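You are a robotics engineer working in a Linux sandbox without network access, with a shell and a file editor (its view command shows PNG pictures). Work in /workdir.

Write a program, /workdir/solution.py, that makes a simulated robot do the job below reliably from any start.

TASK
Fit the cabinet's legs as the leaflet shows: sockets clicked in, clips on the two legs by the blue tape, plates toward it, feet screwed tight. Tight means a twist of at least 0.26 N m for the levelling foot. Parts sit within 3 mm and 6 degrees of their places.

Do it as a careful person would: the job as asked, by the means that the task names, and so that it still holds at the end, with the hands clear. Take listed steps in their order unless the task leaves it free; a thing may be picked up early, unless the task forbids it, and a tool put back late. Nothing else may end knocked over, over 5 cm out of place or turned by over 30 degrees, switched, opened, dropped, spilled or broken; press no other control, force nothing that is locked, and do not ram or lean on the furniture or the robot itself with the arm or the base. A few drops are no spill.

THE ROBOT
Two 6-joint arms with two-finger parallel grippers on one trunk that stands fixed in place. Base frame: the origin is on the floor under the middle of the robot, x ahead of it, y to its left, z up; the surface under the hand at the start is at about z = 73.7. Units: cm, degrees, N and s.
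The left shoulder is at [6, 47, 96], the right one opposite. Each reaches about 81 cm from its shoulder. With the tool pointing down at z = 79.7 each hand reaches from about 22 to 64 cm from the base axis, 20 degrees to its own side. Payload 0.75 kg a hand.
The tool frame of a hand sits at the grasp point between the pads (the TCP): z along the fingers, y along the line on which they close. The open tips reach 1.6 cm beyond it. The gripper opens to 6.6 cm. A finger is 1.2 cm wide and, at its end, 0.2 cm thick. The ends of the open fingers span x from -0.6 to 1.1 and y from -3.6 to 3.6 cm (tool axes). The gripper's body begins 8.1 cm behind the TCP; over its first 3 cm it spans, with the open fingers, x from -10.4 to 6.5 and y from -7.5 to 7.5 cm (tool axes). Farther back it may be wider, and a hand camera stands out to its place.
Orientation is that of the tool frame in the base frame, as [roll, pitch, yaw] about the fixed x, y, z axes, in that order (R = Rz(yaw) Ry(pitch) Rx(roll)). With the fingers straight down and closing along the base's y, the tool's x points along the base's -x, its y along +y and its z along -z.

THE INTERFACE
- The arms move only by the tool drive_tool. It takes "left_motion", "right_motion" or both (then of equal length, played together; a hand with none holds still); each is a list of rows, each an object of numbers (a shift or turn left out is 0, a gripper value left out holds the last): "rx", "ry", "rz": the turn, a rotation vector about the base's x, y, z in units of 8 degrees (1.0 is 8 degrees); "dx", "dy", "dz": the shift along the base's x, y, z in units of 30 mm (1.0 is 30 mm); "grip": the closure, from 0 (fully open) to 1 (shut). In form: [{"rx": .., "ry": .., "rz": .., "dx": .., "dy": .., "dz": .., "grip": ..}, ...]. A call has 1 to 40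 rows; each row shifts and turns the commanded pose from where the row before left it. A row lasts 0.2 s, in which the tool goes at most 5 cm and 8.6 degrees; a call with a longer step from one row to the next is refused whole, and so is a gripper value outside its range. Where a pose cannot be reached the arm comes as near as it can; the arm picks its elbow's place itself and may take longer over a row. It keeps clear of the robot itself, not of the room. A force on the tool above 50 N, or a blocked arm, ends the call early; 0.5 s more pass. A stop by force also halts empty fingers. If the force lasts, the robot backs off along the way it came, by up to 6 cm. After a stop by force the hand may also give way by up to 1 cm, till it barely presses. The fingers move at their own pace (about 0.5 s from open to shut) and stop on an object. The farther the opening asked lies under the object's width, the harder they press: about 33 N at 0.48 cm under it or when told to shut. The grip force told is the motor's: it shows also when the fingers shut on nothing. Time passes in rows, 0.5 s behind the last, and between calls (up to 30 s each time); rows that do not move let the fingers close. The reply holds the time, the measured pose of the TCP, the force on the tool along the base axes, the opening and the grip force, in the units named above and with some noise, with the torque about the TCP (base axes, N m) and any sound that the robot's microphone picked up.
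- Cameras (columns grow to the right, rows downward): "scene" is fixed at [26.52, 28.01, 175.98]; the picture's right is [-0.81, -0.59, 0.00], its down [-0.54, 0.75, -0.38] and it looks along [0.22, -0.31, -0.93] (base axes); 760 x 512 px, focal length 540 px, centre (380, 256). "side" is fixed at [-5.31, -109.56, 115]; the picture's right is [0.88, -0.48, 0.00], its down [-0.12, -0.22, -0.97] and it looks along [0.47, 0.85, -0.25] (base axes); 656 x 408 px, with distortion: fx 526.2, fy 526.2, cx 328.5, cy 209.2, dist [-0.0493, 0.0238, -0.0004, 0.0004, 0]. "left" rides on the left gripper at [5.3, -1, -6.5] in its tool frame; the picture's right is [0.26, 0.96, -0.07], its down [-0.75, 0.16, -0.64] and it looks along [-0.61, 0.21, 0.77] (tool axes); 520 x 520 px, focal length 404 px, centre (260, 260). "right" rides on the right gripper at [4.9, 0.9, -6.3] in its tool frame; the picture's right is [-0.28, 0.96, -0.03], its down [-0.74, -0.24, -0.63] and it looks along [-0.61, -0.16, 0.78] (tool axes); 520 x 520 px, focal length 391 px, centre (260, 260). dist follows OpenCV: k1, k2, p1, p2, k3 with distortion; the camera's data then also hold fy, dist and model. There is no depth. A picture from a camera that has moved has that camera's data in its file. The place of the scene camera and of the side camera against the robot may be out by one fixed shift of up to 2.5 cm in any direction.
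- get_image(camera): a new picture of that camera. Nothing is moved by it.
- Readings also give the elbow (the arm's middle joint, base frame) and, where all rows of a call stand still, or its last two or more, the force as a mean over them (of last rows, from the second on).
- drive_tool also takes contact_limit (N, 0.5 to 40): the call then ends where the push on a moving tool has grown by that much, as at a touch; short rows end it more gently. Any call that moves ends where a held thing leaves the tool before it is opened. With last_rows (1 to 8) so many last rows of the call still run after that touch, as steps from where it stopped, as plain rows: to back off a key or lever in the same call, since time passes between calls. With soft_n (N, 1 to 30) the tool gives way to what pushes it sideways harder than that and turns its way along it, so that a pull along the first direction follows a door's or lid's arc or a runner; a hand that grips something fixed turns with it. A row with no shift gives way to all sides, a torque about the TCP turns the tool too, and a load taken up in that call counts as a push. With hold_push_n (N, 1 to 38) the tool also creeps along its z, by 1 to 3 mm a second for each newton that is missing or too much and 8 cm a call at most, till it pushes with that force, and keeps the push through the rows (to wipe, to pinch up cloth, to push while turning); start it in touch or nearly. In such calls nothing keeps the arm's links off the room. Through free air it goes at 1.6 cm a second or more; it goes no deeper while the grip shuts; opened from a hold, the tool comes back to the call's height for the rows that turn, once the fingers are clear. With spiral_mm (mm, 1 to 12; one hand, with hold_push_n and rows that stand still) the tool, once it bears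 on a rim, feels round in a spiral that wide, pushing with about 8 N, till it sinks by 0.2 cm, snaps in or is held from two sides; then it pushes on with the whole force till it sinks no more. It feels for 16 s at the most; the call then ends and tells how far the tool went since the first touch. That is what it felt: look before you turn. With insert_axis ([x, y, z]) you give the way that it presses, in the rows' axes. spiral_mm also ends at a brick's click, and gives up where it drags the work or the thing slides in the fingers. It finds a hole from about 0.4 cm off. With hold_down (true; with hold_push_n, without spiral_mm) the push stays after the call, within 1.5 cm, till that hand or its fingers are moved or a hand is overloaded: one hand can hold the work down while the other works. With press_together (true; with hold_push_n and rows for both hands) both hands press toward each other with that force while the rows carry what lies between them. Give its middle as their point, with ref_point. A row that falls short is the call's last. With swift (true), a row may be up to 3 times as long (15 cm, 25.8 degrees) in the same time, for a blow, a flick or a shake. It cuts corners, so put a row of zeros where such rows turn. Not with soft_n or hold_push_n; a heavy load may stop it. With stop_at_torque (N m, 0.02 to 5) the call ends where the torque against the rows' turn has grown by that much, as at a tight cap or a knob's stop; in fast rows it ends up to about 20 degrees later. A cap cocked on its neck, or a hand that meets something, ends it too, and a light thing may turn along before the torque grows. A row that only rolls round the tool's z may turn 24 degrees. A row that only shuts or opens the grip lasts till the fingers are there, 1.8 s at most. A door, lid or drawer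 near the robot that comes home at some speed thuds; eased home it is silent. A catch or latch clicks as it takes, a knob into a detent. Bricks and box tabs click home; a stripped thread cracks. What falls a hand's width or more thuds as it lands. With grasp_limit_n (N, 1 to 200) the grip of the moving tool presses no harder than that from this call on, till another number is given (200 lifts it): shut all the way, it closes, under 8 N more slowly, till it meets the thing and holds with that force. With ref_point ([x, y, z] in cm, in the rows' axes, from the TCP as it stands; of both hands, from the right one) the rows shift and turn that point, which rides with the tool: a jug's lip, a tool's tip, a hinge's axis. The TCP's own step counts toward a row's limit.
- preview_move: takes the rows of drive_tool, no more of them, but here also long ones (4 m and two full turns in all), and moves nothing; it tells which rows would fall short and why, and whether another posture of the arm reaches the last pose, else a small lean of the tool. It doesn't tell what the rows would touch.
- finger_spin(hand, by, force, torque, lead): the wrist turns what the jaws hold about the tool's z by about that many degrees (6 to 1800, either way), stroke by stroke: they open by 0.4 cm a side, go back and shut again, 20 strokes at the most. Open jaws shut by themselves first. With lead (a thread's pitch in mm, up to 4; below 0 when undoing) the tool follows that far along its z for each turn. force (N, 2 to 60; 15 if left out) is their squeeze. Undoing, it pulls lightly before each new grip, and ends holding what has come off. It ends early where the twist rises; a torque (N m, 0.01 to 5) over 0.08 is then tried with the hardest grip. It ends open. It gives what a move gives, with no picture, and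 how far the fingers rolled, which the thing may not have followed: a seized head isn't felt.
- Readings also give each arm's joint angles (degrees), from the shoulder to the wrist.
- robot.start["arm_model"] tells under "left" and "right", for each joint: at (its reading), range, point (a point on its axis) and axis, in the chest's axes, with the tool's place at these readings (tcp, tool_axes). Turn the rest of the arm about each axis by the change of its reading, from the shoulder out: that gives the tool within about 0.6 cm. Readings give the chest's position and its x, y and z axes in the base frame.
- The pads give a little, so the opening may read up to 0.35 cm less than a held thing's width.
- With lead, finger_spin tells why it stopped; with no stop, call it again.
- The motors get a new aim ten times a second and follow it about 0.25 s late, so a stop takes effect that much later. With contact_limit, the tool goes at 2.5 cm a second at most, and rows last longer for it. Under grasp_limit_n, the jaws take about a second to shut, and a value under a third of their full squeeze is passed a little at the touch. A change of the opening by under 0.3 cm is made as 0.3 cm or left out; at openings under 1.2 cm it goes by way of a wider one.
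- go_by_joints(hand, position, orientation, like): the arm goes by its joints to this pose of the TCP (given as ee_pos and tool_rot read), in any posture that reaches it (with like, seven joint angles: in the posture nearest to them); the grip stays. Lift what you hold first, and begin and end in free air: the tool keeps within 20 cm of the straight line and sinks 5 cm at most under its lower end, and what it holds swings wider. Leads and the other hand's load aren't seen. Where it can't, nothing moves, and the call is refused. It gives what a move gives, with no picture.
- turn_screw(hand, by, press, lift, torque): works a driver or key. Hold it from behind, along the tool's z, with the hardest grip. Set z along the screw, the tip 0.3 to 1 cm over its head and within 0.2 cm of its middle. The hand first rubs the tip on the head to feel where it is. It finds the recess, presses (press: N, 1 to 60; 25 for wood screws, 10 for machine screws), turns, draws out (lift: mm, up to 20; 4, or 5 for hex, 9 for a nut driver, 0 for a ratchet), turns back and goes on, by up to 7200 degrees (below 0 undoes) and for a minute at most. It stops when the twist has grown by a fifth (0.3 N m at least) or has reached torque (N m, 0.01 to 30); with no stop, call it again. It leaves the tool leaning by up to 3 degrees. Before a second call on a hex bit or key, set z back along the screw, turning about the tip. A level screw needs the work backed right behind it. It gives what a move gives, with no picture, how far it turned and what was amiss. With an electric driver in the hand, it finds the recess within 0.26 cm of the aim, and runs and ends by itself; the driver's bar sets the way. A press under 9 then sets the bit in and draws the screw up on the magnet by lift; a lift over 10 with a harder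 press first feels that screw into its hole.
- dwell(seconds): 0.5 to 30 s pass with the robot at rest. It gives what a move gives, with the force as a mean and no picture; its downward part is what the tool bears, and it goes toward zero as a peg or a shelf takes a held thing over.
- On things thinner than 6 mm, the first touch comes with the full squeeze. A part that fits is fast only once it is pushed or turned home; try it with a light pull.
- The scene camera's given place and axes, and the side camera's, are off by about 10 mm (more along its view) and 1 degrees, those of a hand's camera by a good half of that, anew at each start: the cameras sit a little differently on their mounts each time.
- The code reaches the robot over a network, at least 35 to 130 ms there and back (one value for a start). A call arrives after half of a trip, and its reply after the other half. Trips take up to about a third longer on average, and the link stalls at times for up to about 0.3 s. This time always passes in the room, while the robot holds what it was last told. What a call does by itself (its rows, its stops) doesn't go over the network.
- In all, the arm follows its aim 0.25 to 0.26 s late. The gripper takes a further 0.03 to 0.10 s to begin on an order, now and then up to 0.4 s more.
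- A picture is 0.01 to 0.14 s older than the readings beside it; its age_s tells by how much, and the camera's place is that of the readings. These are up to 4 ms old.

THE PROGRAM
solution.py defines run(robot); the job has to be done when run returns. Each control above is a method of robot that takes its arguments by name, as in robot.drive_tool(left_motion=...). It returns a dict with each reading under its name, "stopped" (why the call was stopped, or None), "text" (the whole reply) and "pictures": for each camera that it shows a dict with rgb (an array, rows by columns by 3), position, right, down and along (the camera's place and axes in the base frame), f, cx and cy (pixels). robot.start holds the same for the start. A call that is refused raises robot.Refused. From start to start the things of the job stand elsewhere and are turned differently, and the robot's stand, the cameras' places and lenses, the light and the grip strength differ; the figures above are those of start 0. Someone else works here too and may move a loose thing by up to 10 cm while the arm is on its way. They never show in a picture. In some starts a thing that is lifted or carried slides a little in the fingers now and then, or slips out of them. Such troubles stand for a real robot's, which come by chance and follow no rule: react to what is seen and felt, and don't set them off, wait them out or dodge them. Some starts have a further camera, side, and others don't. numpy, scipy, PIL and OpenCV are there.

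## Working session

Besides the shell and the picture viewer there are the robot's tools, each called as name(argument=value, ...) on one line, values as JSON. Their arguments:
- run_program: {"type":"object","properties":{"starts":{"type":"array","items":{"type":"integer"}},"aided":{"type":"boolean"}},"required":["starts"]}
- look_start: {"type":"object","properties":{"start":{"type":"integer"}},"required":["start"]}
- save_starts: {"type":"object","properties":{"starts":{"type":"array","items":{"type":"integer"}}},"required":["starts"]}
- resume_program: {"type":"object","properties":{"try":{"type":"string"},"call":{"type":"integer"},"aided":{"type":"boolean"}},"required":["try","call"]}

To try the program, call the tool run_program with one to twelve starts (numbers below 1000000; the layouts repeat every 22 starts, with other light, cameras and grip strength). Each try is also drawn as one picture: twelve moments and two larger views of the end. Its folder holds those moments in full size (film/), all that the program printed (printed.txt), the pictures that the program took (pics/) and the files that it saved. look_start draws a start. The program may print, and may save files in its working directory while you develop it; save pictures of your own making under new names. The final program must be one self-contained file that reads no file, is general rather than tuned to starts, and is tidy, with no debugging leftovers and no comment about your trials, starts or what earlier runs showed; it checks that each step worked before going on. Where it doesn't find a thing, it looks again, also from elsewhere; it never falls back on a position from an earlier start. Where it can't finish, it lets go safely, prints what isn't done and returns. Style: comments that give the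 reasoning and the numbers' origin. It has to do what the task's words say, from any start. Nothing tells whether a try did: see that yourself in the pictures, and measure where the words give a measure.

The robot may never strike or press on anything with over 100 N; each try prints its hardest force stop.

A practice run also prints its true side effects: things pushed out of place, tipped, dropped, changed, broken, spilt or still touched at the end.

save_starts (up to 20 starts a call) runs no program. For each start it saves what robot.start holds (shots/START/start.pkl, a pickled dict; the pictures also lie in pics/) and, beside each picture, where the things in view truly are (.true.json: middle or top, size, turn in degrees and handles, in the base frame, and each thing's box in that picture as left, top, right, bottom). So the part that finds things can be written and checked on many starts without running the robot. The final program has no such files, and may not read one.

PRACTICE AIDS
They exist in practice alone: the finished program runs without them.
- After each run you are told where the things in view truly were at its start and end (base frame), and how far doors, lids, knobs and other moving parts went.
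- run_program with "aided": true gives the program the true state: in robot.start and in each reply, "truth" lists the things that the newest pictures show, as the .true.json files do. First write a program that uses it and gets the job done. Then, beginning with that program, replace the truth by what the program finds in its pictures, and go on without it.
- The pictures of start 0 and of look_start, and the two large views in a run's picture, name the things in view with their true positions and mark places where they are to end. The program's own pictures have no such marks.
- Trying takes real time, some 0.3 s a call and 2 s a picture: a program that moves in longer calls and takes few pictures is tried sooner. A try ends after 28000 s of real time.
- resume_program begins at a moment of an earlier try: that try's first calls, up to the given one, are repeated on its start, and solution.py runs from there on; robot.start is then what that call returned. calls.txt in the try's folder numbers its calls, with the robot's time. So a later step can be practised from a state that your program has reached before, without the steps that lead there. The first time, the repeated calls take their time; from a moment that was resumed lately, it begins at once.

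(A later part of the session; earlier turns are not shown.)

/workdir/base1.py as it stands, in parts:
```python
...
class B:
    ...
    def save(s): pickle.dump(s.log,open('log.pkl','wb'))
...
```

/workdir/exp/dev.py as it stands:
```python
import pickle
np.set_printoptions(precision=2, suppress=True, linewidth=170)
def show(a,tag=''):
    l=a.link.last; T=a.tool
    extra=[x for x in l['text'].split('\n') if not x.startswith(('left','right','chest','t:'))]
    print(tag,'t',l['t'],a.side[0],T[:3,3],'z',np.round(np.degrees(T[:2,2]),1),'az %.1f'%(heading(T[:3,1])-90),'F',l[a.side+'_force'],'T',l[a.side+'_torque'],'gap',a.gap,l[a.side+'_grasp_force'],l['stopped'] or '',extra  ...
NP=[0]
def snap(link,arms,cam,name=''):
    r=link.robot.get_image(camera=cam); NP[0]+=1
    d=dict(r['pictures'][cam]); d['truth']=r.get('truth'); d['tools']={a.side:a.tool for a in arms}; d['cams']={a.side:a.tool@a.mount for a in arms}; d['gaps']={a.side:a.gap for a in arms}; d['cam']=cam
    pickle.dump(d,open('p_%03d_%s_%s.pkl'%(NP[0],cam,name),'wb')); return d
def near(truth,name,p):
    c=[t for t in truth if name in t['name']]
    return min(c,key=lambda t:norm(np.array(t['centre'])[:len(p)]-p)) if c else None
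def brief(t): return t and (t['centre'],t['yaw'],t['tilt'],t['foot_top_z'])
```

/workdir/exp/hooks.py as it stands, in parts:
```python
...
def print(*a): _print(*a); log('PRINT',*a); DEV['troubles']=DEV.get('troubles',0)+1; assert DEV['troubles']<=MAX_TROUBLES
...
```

run_program(starts=[474,475,476,477,478,479,480,481,482,483,490,494])

```text
start 474: the program ran to its end; ended at 1556 s after 911 calls; force stops 0; side effects: none; picture: runs/047_start474/film.png
truly, at the start (base frame, cm): cabinet floor panel middle [51.4, 6.5, 74.0], turned -91.0 degrees; cabinet leg middle [40.2, -25.4, 78.0], turned 96.0 degrees; kick board clip middle [35.5, 42.4, 74.0], turned -36.0 degrees; cabinet leg middle [48.1, -24.6, 78.0], turned 96.0 degrees; kick board clip middle [34.7, 35.0, 74.0], turned -109.0 degrees; cabinet leg middle [56.0, -23.7, 78.0], turned 3.0 degrees; cabinet leg middle [63.8, -22.9, 78.0], turned 96.0 degrees; leg socket middle [52.8, 49.2, 75.6], turned -109.0 degrees; levelling foot middle [41.0, -33.2, 75.2], turned -88.0 degrees; leg socket middle [50.0, 41.1, 75.6], turned -109.0 degrees; levelling foot middle [48.9, -32.3, 75.2], turned -85.0 degrees; leg socket middle [60.9, 46.4, 75.6], turned -109.0 degrees; levelling foot middle [56.8, -31.5, 75.2], turned -169.0 degrees; leg socket middle [58.1, 38.3, 75.6], turned -109.0 degrees; levelling foot middle [64.6, -30.7, 75.2], turned 170.0 degrees; leg block middle [52.4, -28.1, 74.2], turned -84.0 degrees
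truly, at the end (base frame, cm): cabinet floor panel middle [51.3, 2.5, 74.0], turned -96.0 degrees; cabinet leg middle [58.4, -11.3, 80.2], turned 84.0 degrees; kick board clip middle [43.7, 16.2, 78.3], turned -93.0 degrees; cabinet leg middle [44.2, 16.2, 80.2], turned 174.0 degrees; kick board clip middle [40.9, -9.3, 78.3], turned -98.0 degrees; cabinet leg middle [41.4, -9.4, 80.2], turned 84.0 degrees; cabinet leg middle [61.2, 14.3, 80.2], turned 174.0 degrees; leg socket middle [41.4, -9.5, 75.6], turned -96.0 degrees; levelling foot middle [44.2, 16.2, 84.6], turned 127.0 degrees; leg socket middle [61.3, 14.4, 75.6], turned -96.0 degrees; levelling foot middle [58.4, -11.3, 84.6], turned 53.0 degrees; leg socket middle [58.5, -11.3, 75.6], turned -96.0 degrees; levelling foot middle [41.4, -9.4, 84.6], turned -7.0 degrees; leg socket middle [44.2, 16.2, 75.6], turned -96.0 degrees; levelling foot middle [61.2, 14.3, 84.6], turned -15.0 degrees; socket block middle [55.5, 43.8, 74.0], turned -109.0 degrees
All legs are fitted.

start 475: the program ran to its end; ended at 2326 s after 1130 calls; force stops 0; side effects: none; picture: runs/047_start475/film.png
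truly, at the start (base frame, cm): cabinet floor panel middle [47.9, 7.1, 74.4], turned -93.0 degrees; cabinet leg middle [34.9, -23.5, 78.8], turned -179.0 degrees; kick board clip middle [36.9, 44.0, 74.4], turned -60.0 degrees; cabinet leg middle [43.7, -23.0, 78.8], turned -174.0 degrees; kick board clip middle [34.2, 33.2, 74.4], turned -86.0 degrees; cabinet leg middle [52.6, -22.5, 78.8], turned 93.0 degrees; cabinet leg middle [61.5, -21.9, 78.8], turned 93.0 degrees; leg socket middle [51.9, 43.5, 76.2], turned 98.0 degrees; levelling foot middle [35.4, -32.2, 75.7], turned 175.0 degrees; leg socket middle [53.3, 34.0, 76.2], turned 98.0 degrees; levelling foot middle [44.2, -31.7, 75.7], turned -8.0 degrees; leg socket middle [61.4, 44.9, 76.2], turned 98.0 degrees; levelling foot middle [53.1, -31.2, 75.7], turned -2.0 degrees; leg socket middle [62.8, 35.4, 76.2], turned 100.0 degrees; levelling foot middle [62.0, -30.7, 75.7], turned 130.0 degrees; leg block middle [48.4, -27.2, 74.6], turned -87.0 degrees
truly, at the end (base frame, cm): cabinet floor panel middle [48.6, 4.2, 74.4], turned -89.0 degrees; cabinet leg middle [58.5, -10.1, 81.3], turned -179.0 degrees; kick board clip middle [38.7, -10.4, 79.2], turned -87.0 degrees; cabinet leg middle [39.2, -10.4, 81.3], turned -179.0 degrees; kick board clip middle [38.3, 18.4, 79.2], turned -88.0 degrees; cabinet leg middle [38.7, 18.5, 81.3], turned 91.0 degrees; cabinet leg middle [58.0, 18.8, 81.3], turned 91.0 degrees; leg socket middle [58.0, 18.9, 76.2], turned 91.0 degrees; levelling foot middle [58.5, -10.1, 86.2], turned -154.0 degrees; leg socket middle [38.8, 18.5, 76.2], turned 91.0 degrees; levelling foot middle [39.2, -10.4, 86.2], turned 56.0 degrees; leg socket middle [58.5, -10.1, 76.2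], turned 91.0 degrees; levelling foot middle [58.0, 18.8, 86.2], turned 71.0 degrees; leg socket middle [39.3, -10.4, 76.2], turned 91.0 degrees; levelling foot middle [39.5, 28.0, 75.3], turned 120.0 degrees; socket block middle [57.1, 39.4, 74.4], turned -80.0 degrees
back left foot: the left arm was stopped (stopped in row 8 (left hand): the held thing left the tool; the commanded pose is now the measured one)
back left foot: the fallen foot can't be stood up
front left foot: no loose foot is to be seen
front left foot: the foot isn't where it was
front left foot: the fallen foot can't be stood up
front left foot: the fallen foot can't be stood up
front left foot: the fallen foot can't be stood up
front left foot: the fallen foot can't be stood up
Not done: front left foot

start 476: the program ran to its end; ended at 1763 s after 1019 calls; force stops 0; side effects: none; picture: runs/047_start476/film.png
truly, at the start (base frame, cm): cabinet floor panel middle [49.5, 10.9, 74.7], turned -96.0 degrees; cabinet leg middle [46.2, -16.9, 78.7], turned 67.0 degrees; kick board clip middle [37.3, 45.3, 74.7], turned -84.0 degrees; cabinet leg middle [53.6, -20.0, 78.7], turned 67.0 degrees; kick board clip middle [43.7, 40.0, 74.7], turned -119.0 degrees; cabinet leg middle [61.1, -23.1, 78.7], turned 71.0 degrees; cabinet leg middle [68.5, -26.1, 78.7], turned 154.0 degrees; leg socket middle [59.8, 52.1, 76.3], turned -100.0 degrees; levelling foot middle [43.2, -24.2, 75.9], turned 95.0 degrees; leg socket middle [58.3, 43.5, 76.3], turned -100.0 degrees; levelling foot middle [50.6, -27.3, 75.9], turned -125.0 degrees; leg socket middle [68.4, 50.6, 76.3], turned -100.0 degrees; levelling foot middle [58.0, -30.4, 75.9], turned -128.0 degrees; leg socket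 middle [66.9, 42.0, 76.3], turned -100.0 degrees; levelling foot middle [65.4, -33.5, 75.9], turned 111.0 degrees
truly, at the end (base frame, cm): cabinet floor panel middle [51.0, 8.0, 74.7], turned -105.0 degrees; cabinet leg middle [56.0, -6.9, 81.0], turned 75.0 degrees; kick board clip middle [45.5, 22.9, 79.1], turned -102.0 degrees; cabinet leg middle [39.2, -2.4, 81.0], turned 75.0 degrees; kick board clip middle [38.8, -2.2, 79.1], turned -103.0 degrees; cabinet leg middle [46.0, 22.9, 81.0], turned 165.0 degrees; cabinet leg middle [62.8, 18.4, 81.0], turned -105.0 degrees; leg socket middle [62.8, 18.4, 76.3], turned -105.0 degrees; levelling foot middle [46.0, 22.9, 85.4], turned 170.0 degrees; leg socket middle [46.0, 22.9, 76.3], turned -105.0 degrees; levelling foot middle [39.2, -2.4, 85.4], turned -10.0 degrees; leg socket middle [39.2, -2.4, 76.3], turned -105.0 degrees; levelling foot middle [56.0, -6.9, 85.4], turned -42.0 degrees; leg socket middle [56.1, -6.9, 76.3], turned -105.0 degrees; levelling foot middle [62.8, 18.4, 85.4], turned -125.0 degrees
All legs are fitted.

start 477: the program ran to its end; ended at 1646 s after 984 calls; force stops 0; side effects: none; picture: runs/047_start477/film.png
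truly, at the start (base frame, cm): cabinet floor panel middle [51.3, 7.5, 74.5], turned -108.0 degrees; cabinet leg middle [44.0, -26.2, 78.4], turned 94.0 degrees; kick board clip middle [51.4, 42.7, 74.5], turned -43.0 degrees; cabinet leg middle [51.8, -25.6, 78.4], turned 94.0 degrees; kick board clip middle [39.5, 32.2, 74.5], turned -118.0 degrees; cabinet leg middle [59.7, -25.0, 78.4], turned -90.0 degrees; cabinet leg middle [67.5, -24.4, 78.4], turned 91.0 degrees; leg socket middle [61.9, 40.2, 76.1], turned -88.0 degrees; levelling foot middle [44.6, -34.0, 75.6], turned -154.0 degrees; leg socket middle [62.2, 31.7, 76.1], turned -88.0 degrees; levelling foot middle [52.4, -33.4, 75.6], turned -59.0 degrees; leg socket middle [70.5, 40.6, 76.1], turned -88.0 degrees; levelling foot middle [60.3, -32.8, 75.6], turned -85.0 degrees; leg socket middle [70.8, 32.0, 76.1], turned -88.0 degrees; levelling foot middle [68.1, -32.2, 75.6], turned 47.0 degrees; leg block middle [56.1, -29.3, 74.7], turned -86.0 degrees
truly, at the end (base frame, cm): cabinet floor panel middle [50.6, 3.9, 74.5], turned -103.0 degrees; cabinet leg middle [56.0, -10.4, 80.6], turned 77.0 degrees; kick board clip middle [38.9, -6.5, 78.8], turned -102.0 degrees; cabinet leg middle [39.4, -6.7, 80.6], turned 167.0 degrees; kick board clip middle [44.6, 18.3, 78.8], turned -101.0 degrees; cabinet leg middle [45.0, 18.2, 80.6], turned -13.0 degrees; cabinet leg middle [61.7, 14.5, 80.6], turned 167.0 degrees; leg socket middle [45.1, 18.3, 76.1], turned -103.0 degrees; levelling foot middle [56.0, -10.4, 84.9], turned 44.0 degrees; leg socket middle [61.7, 14.5, 76.1], turned -103.0 degrees; levelling foot middle [39.4, -6.7, 84.9], turned 149.0 degrees; leg socket middle [56.0, -10.5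, 76.1], turned -103.0 degrees; levelling foot middle [45.0, 18.2, 84.9], turned 179.0 degrees; leg socket middle [39.4, -6.7, 76.1], turned -103.0 degrees; levelling foot middle [61.7, 14.5, 84.9], turned -83.0 degrees
All legs are fitted.

start 478: the program ran to its end; ended at 1711 s after 971 calls; force stops 0; side effects: none; picture: runs/047_start478/film.png
truly, at the start (base frame, cm): cabinet floor panel middle [53.2, 5.4, 74.0], turned -69.0 degrees; cabinet leg middle [38.4, -27.3, 78.4], turned 100.0 degrees; kick board clip middle [41.0, 46.1, 74.0], turned -84.0 degrees; cabinet leg middle [47.0, -25.8, 78.4], turned 100.0 degrees; kick board clip middle [40.2, 33.7, 74.0], turned -78.0 degrees; cabinet leg middle [55.7, -24.3, 78.4], turned -83.0 degrees; cabinet leg middle [64.3, -22.8, 78.4], turned -75.0 degrees; leg socket middle [49.2, 47.4, 75.7], turned 96.0 degrees; levelling foot middle [39.9, -35.9, 75.3], turned -128.0 degrees; leg socket middle [50.3, 38.0, 75.7], turned 96.0 degrees; levelling foot middle [48.5, -34.4, 75.3], turned -82.0 degrees; leg socket middle [58.7, 48.5, 75.7], turned 96.0 degrees; levelling foot middle [57.2, -32.8, 75.3], turned -171.0 degrees; leg socket middle [59.7, 39.0, 75.7], turned 96.0 degrees; levelling foot middle [65.8, -31.3, 75.3], turned 82.0 degrees; leg block middle [52.1, -29.4, 74.2], turned -80.0 degrees
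truly, at the end (base frame, cm): cabinet floor panel middle [53.3, 3.4, 74.0], turned -86.0 degrees; cabinet leg middle [63.8, -10.2, 80.8], turned 94.0 degrees; kick board clip middle [42.1, 16.8, 78.8], turned -84.0 degrees; cabinet leg middle [44.8, -11.6, 80.8], turned 94.0 degrees; kick board clip middle [44.3, -11.6, 78.8], turned -85.0 degrees; cabinet leg middle [42.6, 16.9, 80.8], turned -86.0 degrees; cabinet leg middle [61.6, 18.3, 80.8], turned -86.0 degrees; leg socket middle [61.7, 18.4, 75.7], turned 94.0 degrees; levelling foot middle [63.8, -10.2, 85.7], turned 173.0 degrees; leg socket middle [42.7, 16.9, 75.7], turned 94.0 degrees; levelling foot middle [42.6, 16.9, 85.7], turned -128.0 degrees; leg socket middle [63.8, -10.2, 75.7], turned 94.0 degrees; levelling foot middle [44.8, -11.6, 85.7], turned 157.0 degrees; leg socket middle [44.8, -11.7, 75.7], turned 94.0 degrees; levelling foot middle [61.6, 18.3, 85.7], turned 60.0 degrees; socket block middle [54.4, 43.2, 74.0], turned -83.0 degrees
All legs are fitted.

start 479: the program ran to its end; ended at 1771 s after 1081 calls; force stops 0; side effects: none; picture: runs/047_start479/film.png
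truly, at the start (base frame, cm): cabinet floor panel middle [50.7, -1.7, 74.8], turned -85.0 degrees; cabinet leg middle [34.2, -33.5, 78.7], turned 4.0 degrees; kick board clip middle [42.6, 39.0, 74.8], turned -38.0 degrees; cabinet leg middle [42.0, -32.6, 78.7], turned 96.0 degrees; kick board clip middle [37.4, 29.8, 74.8], turned -139.0 degrees; cabinet leg middle [49.9, -31.7, 78.7], turned 96.0 degrees; cabinet leg middle [57.8, -30.8, 78.7], turned 96.0 degrees; leg socket middle [63.2, 34.9, 76.4], turned -86.0 degrees; levelling foot middle [35.0, -41.3, 75.9], turned -127.0 degrees; leg socket middle [63.8, 26.3, 76.4], turned -86.0 degrees; levelling foot middle [42.9, -40.4, 75.9], turned -125.0 degrees; leg socket middle [71.8, 35.5, 76.4], turned -86.0 degrees; levelling foot middle [50.8, -39.5, 75.9], turned -157.0 degrees; leg socket middle [72.4, 26.9, 76.4], turned -86.0 degrees; levelling foot middle [58.7, -38.6, 75.9], turned -21.0 degrees; leg block middle [46.4, -36.1, 75.0], turned -84.0 degrees
truly, at the end (base frame, cm): cabinet floor panel middle [50.3, -0.7, 74.8], turned -85.0 degrees; cabinet leg middle [59.9, -12.8, 80.9], turned 5.0 degrees; kick board clip middle [42.3, -14.3, 79.1], turned -86.0 degrees; cabinet leg middle [42.8, -14.3, 80.9], turned 95.0 degrees; kick board clip middle [40.1, 11.4, 79.1], turned -85.0 degrees; cabinet leg middle [40.5, 11.4, 80.9], turned 95.0 degrees; cabinet leg middle [57.7, 12.9, 80.9], turned 95.0 degrees; leg socket middle [40.6, 11.5, 76.4], turned -85.0 degrees; levelling foot middle [40.5, 11.4, 85.3], turned -2.0 degrees; leg socket middle [57.7, 13.0, 76.4], turned -85.0 degrees; levelling foot middle [59.9, -12.8, 85.3], turned -17.0 degrees; leg socket middle [60.0, -12.8, 76.4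], turned -85.0 degrees; levelling foot middle [42.8, -14.3, 85.3], turned -40.0 degrees; leg socket middle [42.8, -14.3, 76.4], turned -85.0 degrees; levelling foot middle [57.7, 12.9, 85.3], turned 111.0 degrees; leg block middle [46.5, -36.2, 75.0], turned -83.0 degrees
All legs are fitted.

start 480: the program ran to its end; ended at 1697 s after 1001 calls; force stops 0; side effects: none; picture: runs/047_start480/film.png
truly, at the start (base frame, cm): cabinet floor panel middle [55.5, 1.9, 74.4], turned -96.0 degrees; cabinet leg middle [43.2, -24.1, 78.7], turned 80.0 degrees; kick board clip middle [44.4, 42.3, 74.4], turned -95.0 degrees; cabinet leg middle [51.5, -25.6, 78.7], turned -6.0 degrees; kick board clip middle [44.3, 31.2, 74.4], turned -86.0 degrees; cabinet leg middle [59.9, -27.0, 78.7], turned 175.0 degrees; cabinet leg middle [68.2, -28.5, 78.7], turned 80.0 degrees; leg socket middle [59.6, 42.8, 76.1], turned 82.0 degrees; levelling foot middle [41.7, -32.4, 75.6], turned -162.0 degrees; leg socket middle [58.2, 33.7, 76.1], turned 82.0 degrees; levelling foot middle [50.1, -33.8, 75.6], turned 116.0 degrees; leg socket middle [68.7, 41.5, 76.1], turned 79.0 degrees; levelling foot middle [58.4, -35.3, 75.6], turned -47.0 degrees; leg socket middle [67.3, 32.4, 76.1], turned 82.0 degrees; levelling foot middle [66.8, -36.8, 75.6], turned 161.0 degrees; socket block middle [63.5, 37.6, 74.4], turned -98.0 degrees
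truly, at the end (base frame, cm): cabinet floor panel middle [55.8, 1.5, 74.4], turned -89.0 degrees; cabinet leg middle [65.1, -12.2, 81.0], turned 91.0 degrees; kick board clip middle [46.2, -12.4, 79.0], turned -91.0 degrees; cabinet leg middle [46.7, -12.4, 81.0], turned 1.0 degrees; kick board clip middle [46.1, 15.2, 79.0], turned -88.0 degrees; cabinet leg middle [46.4, 15.2, 81.0], turned -179.0 degrees; cabinet leg middle [64.7, 15.4, 81.0], turned 91.0 degrees; leg socket middle [64.8, 15.4, 76.1], turned 91.0 degrees; levelling foot middle [46.4, 15.1, 85.7], turned -142.0 degrees; leg socket middle [46.4, 15.2, 76.1], turned 91.0 degrees; levelling foot middle [46.7, -12.4, 85.7], turned 137.0 degrees; leg socket middle [65.1, -12.2, 76.1], turned 91.0 degrees; levelling foot middle [65.1, -12.2, 85.7], turned -43.0 degrees; leg socket middle [46.7, -12.5, 76.1], turned 91.0 degrees; levelling foot middle [64.7, 15.4, 85.7], turned -163.0 degrees
All legs are fitted.

start 481: the program ran to its end; ended at 1838 s after 984 calls; force stops 0; side effects: none; picture: runs/047_start481/film.png
truly, at the start (base frame, cm): cabinet floor panel middle [53.3, 12.1, 74.9], turned -97.0 degrees; cabinet leg middle [40.3, -24.9, 79.0], turned -75.0 degrees; kick board clip middle [36.2, 47.9, 74.9], turned -76.0 degrees; cabinet leg middle [48.4, -22.9, 79.0], turned 104.0 degrees; kick board clip middle [37.1, 37.1, 74.9], turned -82.0 degrees; cabinet leg middle [56.5, -20.9, 79.0], turned 11.0 degrees; cabinet leg middle [64.5, -18.9, 79.0], turned 101.0 degrees; leg socket middle [45.2, 52.2, 76.5], turned 112.0 degrees; levelling foot middle [42.2, -32.9, 76.1], turned -167.0 degrees; leg socket middle [48.7, 43.8, 76.5], turned 110.0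 degrees; levelling foot middle [50.3, -30.9, 76.1], turned 94.0 degrees; leg socket middle [53.6, 55.6, 76.5], turned 112.0 degrees; levelling foot middle [58.4, -28.9, 76.1], turned -125.0 degrees; leg socket middle [57.0, 47.3, 76.5], turned 112.0 degrees; levelling foot middle [66.5, -26.9, 76.1], turned 159.0 degrees; leg block middle [53.4, -26.0, 75.1], turned -76.0 degrees
truly, at the end (base frame, cm): cabinet floor panel middle [53.2, 11.8, 74.9], turned -91.0 degrees; cabinet leg middle [62.0, -1.9, 81.3], turned -91.0 degrees; kick board clip middle [44.0, 25.4, 79.4], turned -89.0 degrees; cabinet leg middle [43.9, -1.7, 81.3], turned 89.0 degrees; kick board clip middle [43.5, -1.7, 79.4], turned -89.0 degrees; cabinet leg middle [44.3, 25.4, 81.3], turned 89.0 degrees; cabinet leg middle [62.3, 25.2, 81.3], turned 89.0 degrees; leg socket middle [62.3, 25.3, 76.5], turned 89.0 degrees; levelling foot middle [44.3, 25.4, 85.9], turned 152.0 degrees; leg socket middle [44.0, -1.7, 76.5], turned 89.0 degrees; levelling foot middle [62.0, -1.9, 85.9], turned 48.0 degrees; leg socket middle [62.1, -1.9, 76.5], turned 89.0 degrees; levelling foot middle [43.9, -1.7, 85.9], turned -163.0 degrees; leg socket middle [44.3, 25.4, 76.5], turned 89.0 degrees; levelling foot middle [62.3, 25.2, 85.9], turned 138.0 degrees; socket block middle [50.9, 49.6, 74.9], turned -68.0 degrees
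All legs are fitted.

start 482: the program ran to its end; ended at 1703 s after 977 calls; force stops 0; side effects: none; picture: runs/047_start482/film.png
truly, at the start (base frame, cm): cabinet floor panel middle [55.8, 5.8, 74.5], turned -126.0 degrees; cabinet leg middle [45.6, -30.3, 78.4], turned 78.0 degrees; kick board clip middle [44.5, 36.5, 74.5], turned -95.0 degrees; cabinet leg middle [53.3, -32.2, 78.4], turned -18.0 degrees; kick board clip middle [45.7, 29.4, 74.5], turned -110.0 degrees; cabinet leg middle [60.9, -34.1, 78.4], turned -102.0 degrees; cabinet leg middle [68.6, -36.0, 78.4], turned 75.0 degrees; leg socket middle [65.5, 42.4, 76.0], turned -130.0 degrees; levelling foot middle [43.7, -37.9, 75.6], turned -134.0 degrees; leg socket middle [60.0, 35.8, 76.0], turned -130.0 degrees; levelling foot middle [51.4, -39.8, 75.6], turned -83.0 degrees; leg socket middle [72.1, 36.9, 76.0], turned -130.0 degrees; levelling foot middle [59.0, -41.7, 75.6], turned -142.0 degrees; leg socket middle [66.5, 30.3, 76.0], turned -130.0 degrees; levelling foot middle [66.7, -43.6, 75.6], turned 109.0 degrees; leg block middle [56.1, -37.0, 74.6], turned -104.0 degrees
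truly, at the end (base frame, cm): cabinet floor panel middle [56.2, 5.4, 74.5], turned -101.0 degrees; cabinet leg middle [62.1, -8.9, 80.6], turned 79.0 degrees; kick board clip middle [45.0, -5.7, 78.7], turned -100.0 degrees; cabinet leg middle [45.3, -5.7, 80.6], turned -11.0 degrees; kick board clip middle [49.9, 19.7, 78.7], turned -100.0 degrees; cabinet leg middle [50.2, 19.6, 80.6], turned -11.0 degrees; cabinet leg middle [67.0, 16.4, 80.6], turned 79.0 degrees; leg socket middle [67.0, 16.4, 76.0], turned -101.0 degrees; levelling foot middle [62.1, -8.9, 85.0], turned -47.0 degrees; leg socket middle [50.2, 19.6, 76.0], turned -101.0 degrees; levelling foot middle [45.3, -5.7, 85.0], turned 27.0 degrees; leg socket middle [45.3, -5.7, 76.0], turned -101.0 degrees; levelling foot middle [50.2, 19.6, 85.0], turned -25.0 degrees; leg socket middle [62.1, -8.9, 76.0], turned -101.0 degrees; levelling foot middle [67.0, 16.4, 85.0], turned -114.0 degrees; leg block middle [56.0, -37.1, 74.6], turned -104.0 degrees
All legs are fitted.

start 483: the program ran to its end; ended at 1619 s after 959 calls; force stops 0; side effects: none; picture: runs/047_start483/film.png
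truly, at the start (base frame, cm): cabinet floor panel middle [48.4, -5.0, 74.3], turned -89.0 degrees; cabinet leg middle [35.6, -30.2, 78.3], turned 83.0 degrees; kick board clip middle [42.3, 36.4, 74.3], turned -114.0 degrees; cabinet leg middle [43.5, -31.2, 78.3], turned 83.0 degrees; kick board clip middle [50.2, 26.6, 74.3], turned -102.0 degrees; cabinet leg middle [51.5, -32.1, 78.3], turned -102.0 degrees; cabinet leg middle [59.4, -33.1, 78.3], turned 83.0 degrees; leg socket middle [63.7, 31.2, 75.9], turned -101.0 degrees; levelling foot middle [34.6, -38.1, 75.5], turned 127.0 degrees; leg socket middle [62.1, 22.7, 75.9], turned -101.0 degrees; levelling foot middle [42.6, -39.0, 75.5], turned -100.0 degrees; leg socket middle [72.3, 29.6, 75.9], turned -101.0 degrees; levelling foot middle [50.5, -40.0, 75.5], turned -17.0 degrees; leg socket middle [70.7, 21.1, 75.9], turned -101.0 degrees; levelling foot middle [58.5, -41.0, 75.5], turned 91.0 degrees; leg block middle [47.0, -35.7, 74.5], turned -97.0 degrees
truly, at the end (base frame, cm): cabinet floor panel middle [48.2, -1.1, 74.3], turned -90.0 degrees; cabinet leg middle [56.9, -14.1, 80.5], turned 90.0 degrees; kick board clip middle [39.1, -14.1, 78.7], turned -89.0 degrees; cabinet leg middle [39.5, -14.2, 80.5], turned 90.0 degrees; kick board clip middle [39.0, 11.9, 78.7], turned -92.0 degrees; cabinet leg middle [39.5, 11.9, 80.5], turned -90.0 degrees; cabinet leg middle [56.9, 12.0, 80.5], turned -180.0 degrees; leg socket middle [39.5, 12.0, 75.9], turned -90.0 degrees; levelling foot middle [39.5, 11.9, 85.0], turned -147.0 degrees; leg socket middle [56.9, 12.0, 75.9], turned -90.0 degrees; levelling foot middle [39.5, -14.2, 85.0], turned -45.0 degrees; leg socket middle [39.6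, -14.2, 75.9], turned -90.0 degrees; levelling foot middle [56.9, -14.1, 85.0], turned 46.0 degrees; leg socket middle [57.0, -14.1, 75.9], turned -90.0 degrees; levelling foot middle [56.9, 12.0, 85.0], turned -162.0 degrees; leg block middle [47.0, -35.7, 74.5], turned -97.0 degrees
All legs are fitted.

start 490: the program ran to its end; ended at 1775 s after 1007 calls; force stops 0; side effects: none; picture: runs/047_start490/film.png
truly, at the start (base frame, cm): cabinet floor panel middle [50.6, 6.6, 74.8], turned -89.0 degrees; cabinet leg middle [38.3, -23.8, 78.8], turned 87.0 degrees; kick board clip middle [38.3, 42.6, 74.8], turned -29.0 degrees; cabinet leg middle [46.3, -24.3, 78.8], turned 1.0 degrees; kick board clip middle [46.9, 38.0, 74.8], turned -101.0 degrees; cabinet leg middle [54.3, -24.8, 78.8], turned -98.0 degrees; cabinet leg middle [62.4, -25.2, 78.8], turned 172.0 degrees; leg socket middle [63.1, 47.8, 76.4], turned -112.0 degrees; levelling foot middle [37.8, -31.7, 75.9], turned 57.0 degrees; leg socket middle [59.8, 39.7, 76.4], turned -112.0 degrees; levelling foot middle [45.8, -32.2, 75.9], turned 96.0 degrees; leg socket middle [71.2, 44.5, 76.4], turned -112.0 degrees; levelling foot middle [53.9, -32.7, 75.9], turned 51.0 degrees; leg socket middle [67.8, 36.4, 76.4], turned -112.0 degrees; levelling foot middle [61.9, -33.2, 75.9], turned -23.0 degrees; leg block middle [50.1, -28.6, 75.0], turned -93.0 degrees
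truly, at the end (base frame, cm): cabinet floor panel middle [50.1, 3.5, 74.8], turned -101.0 degrees; cabinet leg middle [56.2, -11.0, 81.0], turned 79.0 degrees; kick board clip middle [38.6, -7.7, 79.1], turned -99.0 degrees; cabinet leg middle [39.1, -7.8, 81.0], turned -11.0 degrees; kick board clip middle [43.4, 18.0, 79.1], turned -105.0 degrees; cabinet leg middle [43.9, 18.0, 81.0], turned -11.0 degrees; cabinet leg middle [61.1, 14.7, 81.0], turned -101.0 degrees; leg socket middle [61.1, 14.8, 76.4], turned -101.0 degrees; levelling foot middle [43.9, 18.0, 85.5], turned 144.0 degrees; leg socket middle [44.0, 18.0, 76.4], turned -101.0 degrees; levelling foot middle [56.2, -11.0, 85.5], turned 167.0 degrees; leg socket middle [39.1, -7.8, 76.4], turned -101.0 degrees; levelling foot middle [39.1, -7.8, 85.5], turned 137.0 degrees; leg socket middle [56.3, -11.0, 76.4], turned -101.0 degrees; levelling foot middle [61.1, 14.7, 85.5], turned 85.0 degrees
All legs are fitted.

start 494: the program ran to its end; ended at 1709 s after 1001 calls; force stops 0; side effects: none; picture: runs/047_start494/film.png
truly, at the start (base frame, cm): cabinet floor panel middle [51.0, 0.2, 74.4], turned -105.0 degrees; cabinet leg middle [35.1, -31.9, 78.7], turned 4.0 degrees; kick board clip middle [48.0, 35.9, 74.4], turned -81.0 degrees; cabinet leg middle [43.7, -31.0, 78.7], turned 96.0 degrees; kick board clip middle [49.7, 28.2, 74.4], turned -114.0 degrees; cabinet leg middle [52.3, -30.1, 78.7], turned -175.0 degrees; cabinet leg middle [61.0, -29.3, 78.7], turned 96.0 degrees; leg socket middle [64.9, 41.4, 76.1], turned 68.0 degrees; levelling foot middle [35.9, -40.4, 75.6], turned 74.0 degrees; leg socket middle [61.3, 32.7, 76.1], turned 68.0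 degrees; levelling foot middle [44.6, -39.6, 75.6], turned 69.0 degrees; leg socket middle [73.6, 37.9, 76.1], turned 65.0 degrees; levelling foot middle [53.2, -38.7, 75.6], turned -18.0 degrees; leg socket middle [70.1, 29.2, 76.1], turned 68.0 degrees; levelling foot middle [61.9, -37.8, 75.6], turned -154.0 degrees; leg block middle [48.5, -35.0, 74.6], turned -84.0 degrees
truly, at the end (base frame, cm): cabinet floor panel middle [51.3, 0.6, 74.4], turned -93.0 degrees; cabinet leg middle [60.0, -13.9, 81.1], turned -3.0 degrees; kick board clip middle [40.7, -13.0, 79.1], turned -92.0 degrees; cabinet leg middle [41.2, -13.0, 81.1], turned 87.0 degrees; kick board clip middle [42.0, 15.2, 79.1], turned -94.0 degrees; cabinet leg middle [42.5, 15.2, 81.1], turned -93.0 degrees; cabinet leg middle [61.3, 14.4, 81.1], turned 177.0 degrees; leg socket middle [61.4, 14.4, 76.1], turned 87.0 degrees; levelling foot middle [41.2, -13.0, 85.9], turned 96.0 degrees; leg socket middle [42.5, 15.2, 76.1], turned 87.0 degrees; levelling foot middle [61.3, 14.4, 85.9], turned 112.0 degrees; leg socket middle [41.2, -13.1, 76.1], turned 87.0 degrees; levelling foot middle [42.5, 15.2, 85.9], turned 5.0 degrees; leg socket middle [60.1, -14.0, 76.1], turned 87.0 degrees; levelling foot middle [60.0, -13.9, 85.9], turned -144.0 degrees; leg block middle [48.0, -35.0, 74.6], turned -84.0 degrees
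All legs are fitted.
```

View /workdir/runs/047_start475/film.png

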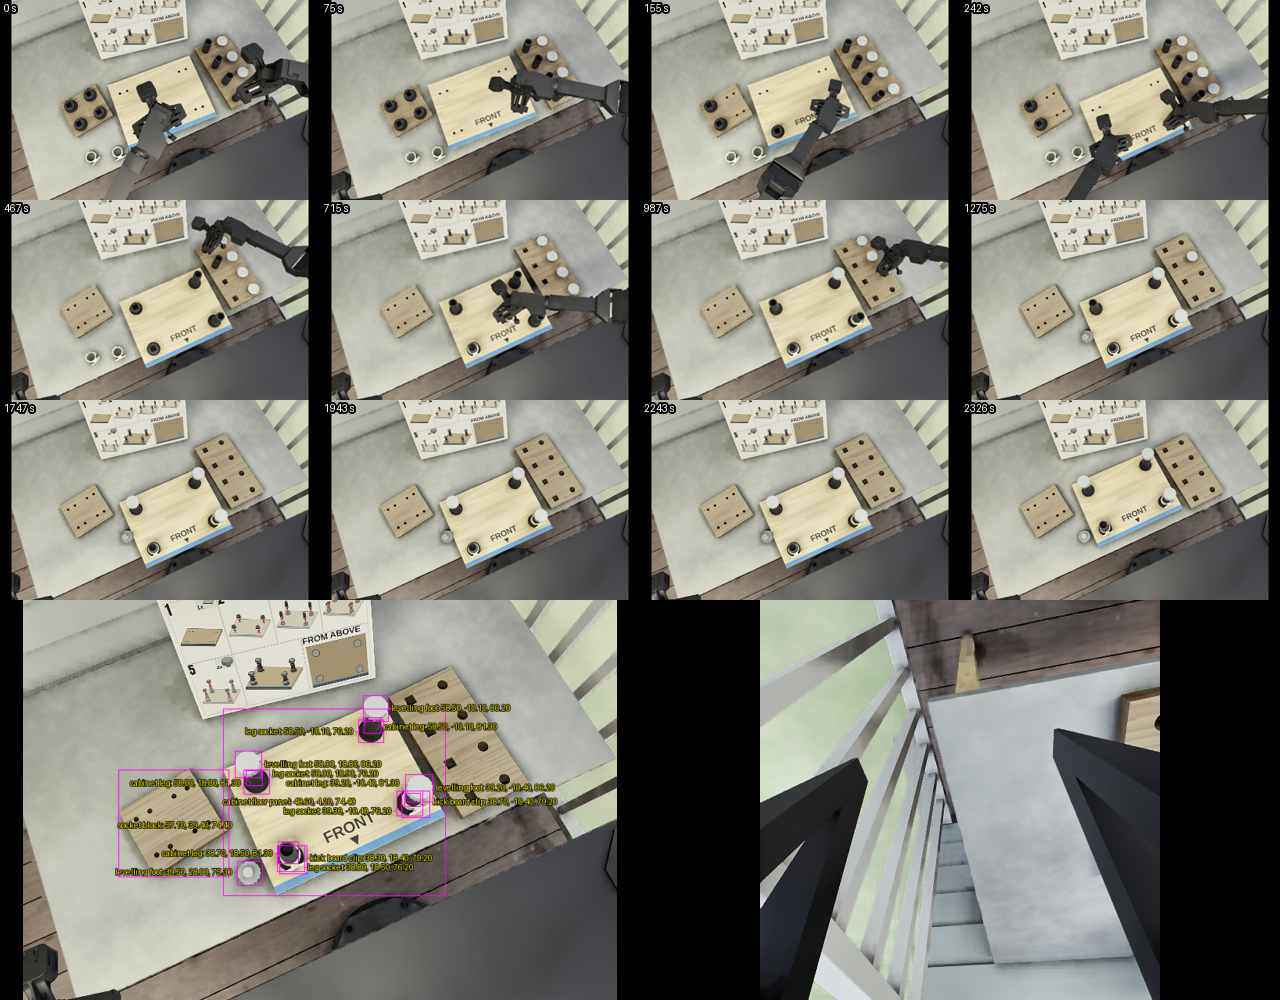

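```bash
cd /workdir; cp solution.py /tmp/solution_047.py; cp -r src /tmp/src_047; ls runs/047_start475 runs/047_start475/film; ls runs/047_start475/pics | grep png | tail -70 | tr '\n' ' '; grep -n 'left the tool' runs/047_start475/calls.txt | cut -c1-200; sed -n '800,803p' runs/047_start475/calls.txt | cut -c1-200
```

```text
runs/047_start475:
calls.txt
film
film.png
pics
printed.txt
solution.py

runs/047_start475/film:
00_0s.png
01_75s.png
02_155s.png
03_242s.png
04_467s.png
05_715s.png
06_987s.png
07_1275s.png
08_1747s.png
09_1943s.png
10_2243s.png
11_2326s.png
200_left.png 220_left.png 222_left.png 237_left.png 249_right.png 259_right.png 278_right.png 280_right.png 290_right.png 306_right.png 308_right.png 322_right.png 343_right.png 345_right.png 360_right.png 373_left.png 383_left.png 395_left.png 398_right.png 412_right.png 421_left.png 436_left.png 460_left.png 462_left.png 469_left.png 498_left.png 500_left.png 511_left.png 524_right.png 533_right.png 558_right.png 560_right.png 568_right.png 673_right.png 675_right.png 687_right.png 764_right.png 767_right.png 778_right.png 790_left.png 802_left.png 812_scene.png 814_left.png 816_left.png 818_left.png 829_scene.png 831_left.png 834_right.png 842_right.png 851_left.png 864_left.png 955_left.png 957_left.png 959_left.png 961_left.png 963_left.png 965_left.png 968_left.png 970_left.png 972_left.png 974_left.png 976_left.png 979_right.png 981_right.png 983_right.png 986_right.png 988_right.png 990_right.png 992_right.png 994_right.png 800 1330.0 s drive_tool
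801 1331.7 s drive_tool
802 1332.7 s drive_tool
803 1334.7 s drive_tool
```

save_starts(starts=[475])

```text
shots/475: start.pkl, pics/000_scene.true.json, pics/000_right.true.json, pics/000_left.true.json, pics/000_side.true.json
```

```bash
cd /workdir && cat t16.py | head -40; ls runs/047_start475/pics | grep png | grep '^1[01][0-9][0-9]_' | tr '\n' ' '; awk '{d=$2-p; if (d>9) printf "%s(%s %.0f) ", $1,$4,d; p=$2}' runs/047_start475/calls.txt | tr ' ' '\n' | tail -90 | tr '\n' ' '; python3 - <<'E'
from PIL import Image
import glob
fs=['802_left','814_left','816_left','818_left']+[f.split('/')[-1][:-4] for f in sorted(glob.glob('/workdir/runs/047_start475/pics/10[0-9][0-9]_left.png'))][:8]
print(fs)
W=Image.new('RGB',(4*330,3*330))
for i,f in enumerate(fs[:12]): W.paste(Image.open(f'/workdir/runs/047_start475/pics/{f}.png').resize((330,330)),(i%4*330,i//4*330))
W.save('/workdir/v/a.png')
E
```

```text
"""state(run,call): a Job from a saved s_CALL.pkl, offline"""
from dev import *
import types,dev
def state(run,call):
    S=pickle.load(open(glob.glob(f'/workdir/runs/{run}*')[0]+f'/s_{call}.pkl','rb'))
    first=dict(S['start']); first['pictures']={k:dict(p,rgb=np.zeros(p['rgb'],np.uint8)) for k,p in first['pictures'].items()}
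    j=Job(types.SimpleNamespace(start=first)); j.shapes=make_shapes(S['scale']); j.scene_pose=S['scene_pose']; j.home,j.edge=S['home'],S['edge']
    for a,s in zip(j.arms,S['arms']): a.zero,a.base,a.mount,a.trim=s
    for kind,pose,sunk in S['things']:
        t=Thing(j.shapes[kind],pose,sunk)
        if kind=='panel': j.panel=t
        elif kind in BOARDS: j.blocks[kind]=t
        else:
            local=inv(j.panel.pose)@pose; c=[c for c in CORNERS if norm((local-j.seat(kind,c))[:2,3])<1.5]
            if c: j.fitted[c[0]][kind]=t.at(local)
            else: j.loose.append(t)
    j.done=S['done']; return j
1004_scene.png 1006_left.png 1008_left.png 1010_left.png 1012_left.png 1014_left.png 1016_left.png 1018_left.png 1020_left.png 1022_left.png 1024_left.png 1035_scene.png 1037_left.png 1039_left.png 1041_left.png 1043_left.png 1045_left.png 1047_left.png 1049_left.png 1051_left.png 1062_scene.png 1064_left.png 1066_left.png 1068_left.png 1070_left.png 1072_left.png 1074_left.png 1076_left.png 1078_left.png 1088_scene.png 1090_left.png 1092_left.png 1094_left.png 1096_left.png 1098_left.png 1100_left.png 1102_left.png 1104_left.png 1115_scene.png 1117_left.png 1119_left.png 1135_left.png 1137_left.png 1139_left.png 1141_left.png 1143_left.png 1145_left.png 1147_left.png 1157_scene.png 1158_scene.png 1160_left.png 1172_scene.png 1174_left.png 1191_left.png 1194_right.png 756(drive_tool 14) 758(drive_tool 14) 896(drive_tool 14) 898(drive_tool 14) 900(drive_tool 15) 902(drive_tool 16) 904(drive_tool 15) 908(drive_tool 14) 912(drive_tool 14) 914(drive_tool 16) 917(drive_tool 12) 919(drive_tool 12) 921(drive_tool 12) 923(drive_tool 14) 925(drive_tool 14) 927(drive_tool 14) 929(drive_tool 13) 931(drive_tool 14) 947(drive_tool 13) 949(drive_tool 14) 951(drive_tool 13) 953(drive_tool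 13) 955(drive_tool 14) 961(drive_tool 15) 977(drive_tool 12) 979(drive_tool 12) 981(drive_tool 12) 983(drive_tool 13) 985(drive_tool 12) 1004(drive_tool 14) 1006(drive_tool 15) 1008(drive_tool 16) 1010(drive_tool 17) 1012(drive_tool 15) 1030(drive_tool 15) 1032(drive_tool 14) 1034(drive_tool 14) 1036(drive_tool 15) 1038(drive_tool 14) 1073(drive_tool 13) 1075(drive_tool 12) 1077(drive_tool 12) 1079(drive_tool 13) 1081(drive_tool 13) ['802_left', '814_left', '816_left', '818_left', '1006_left', '1008_left', '1010_left', '1012_left', '1014_left', '1016_left', '1018_left', '1020_left']
```

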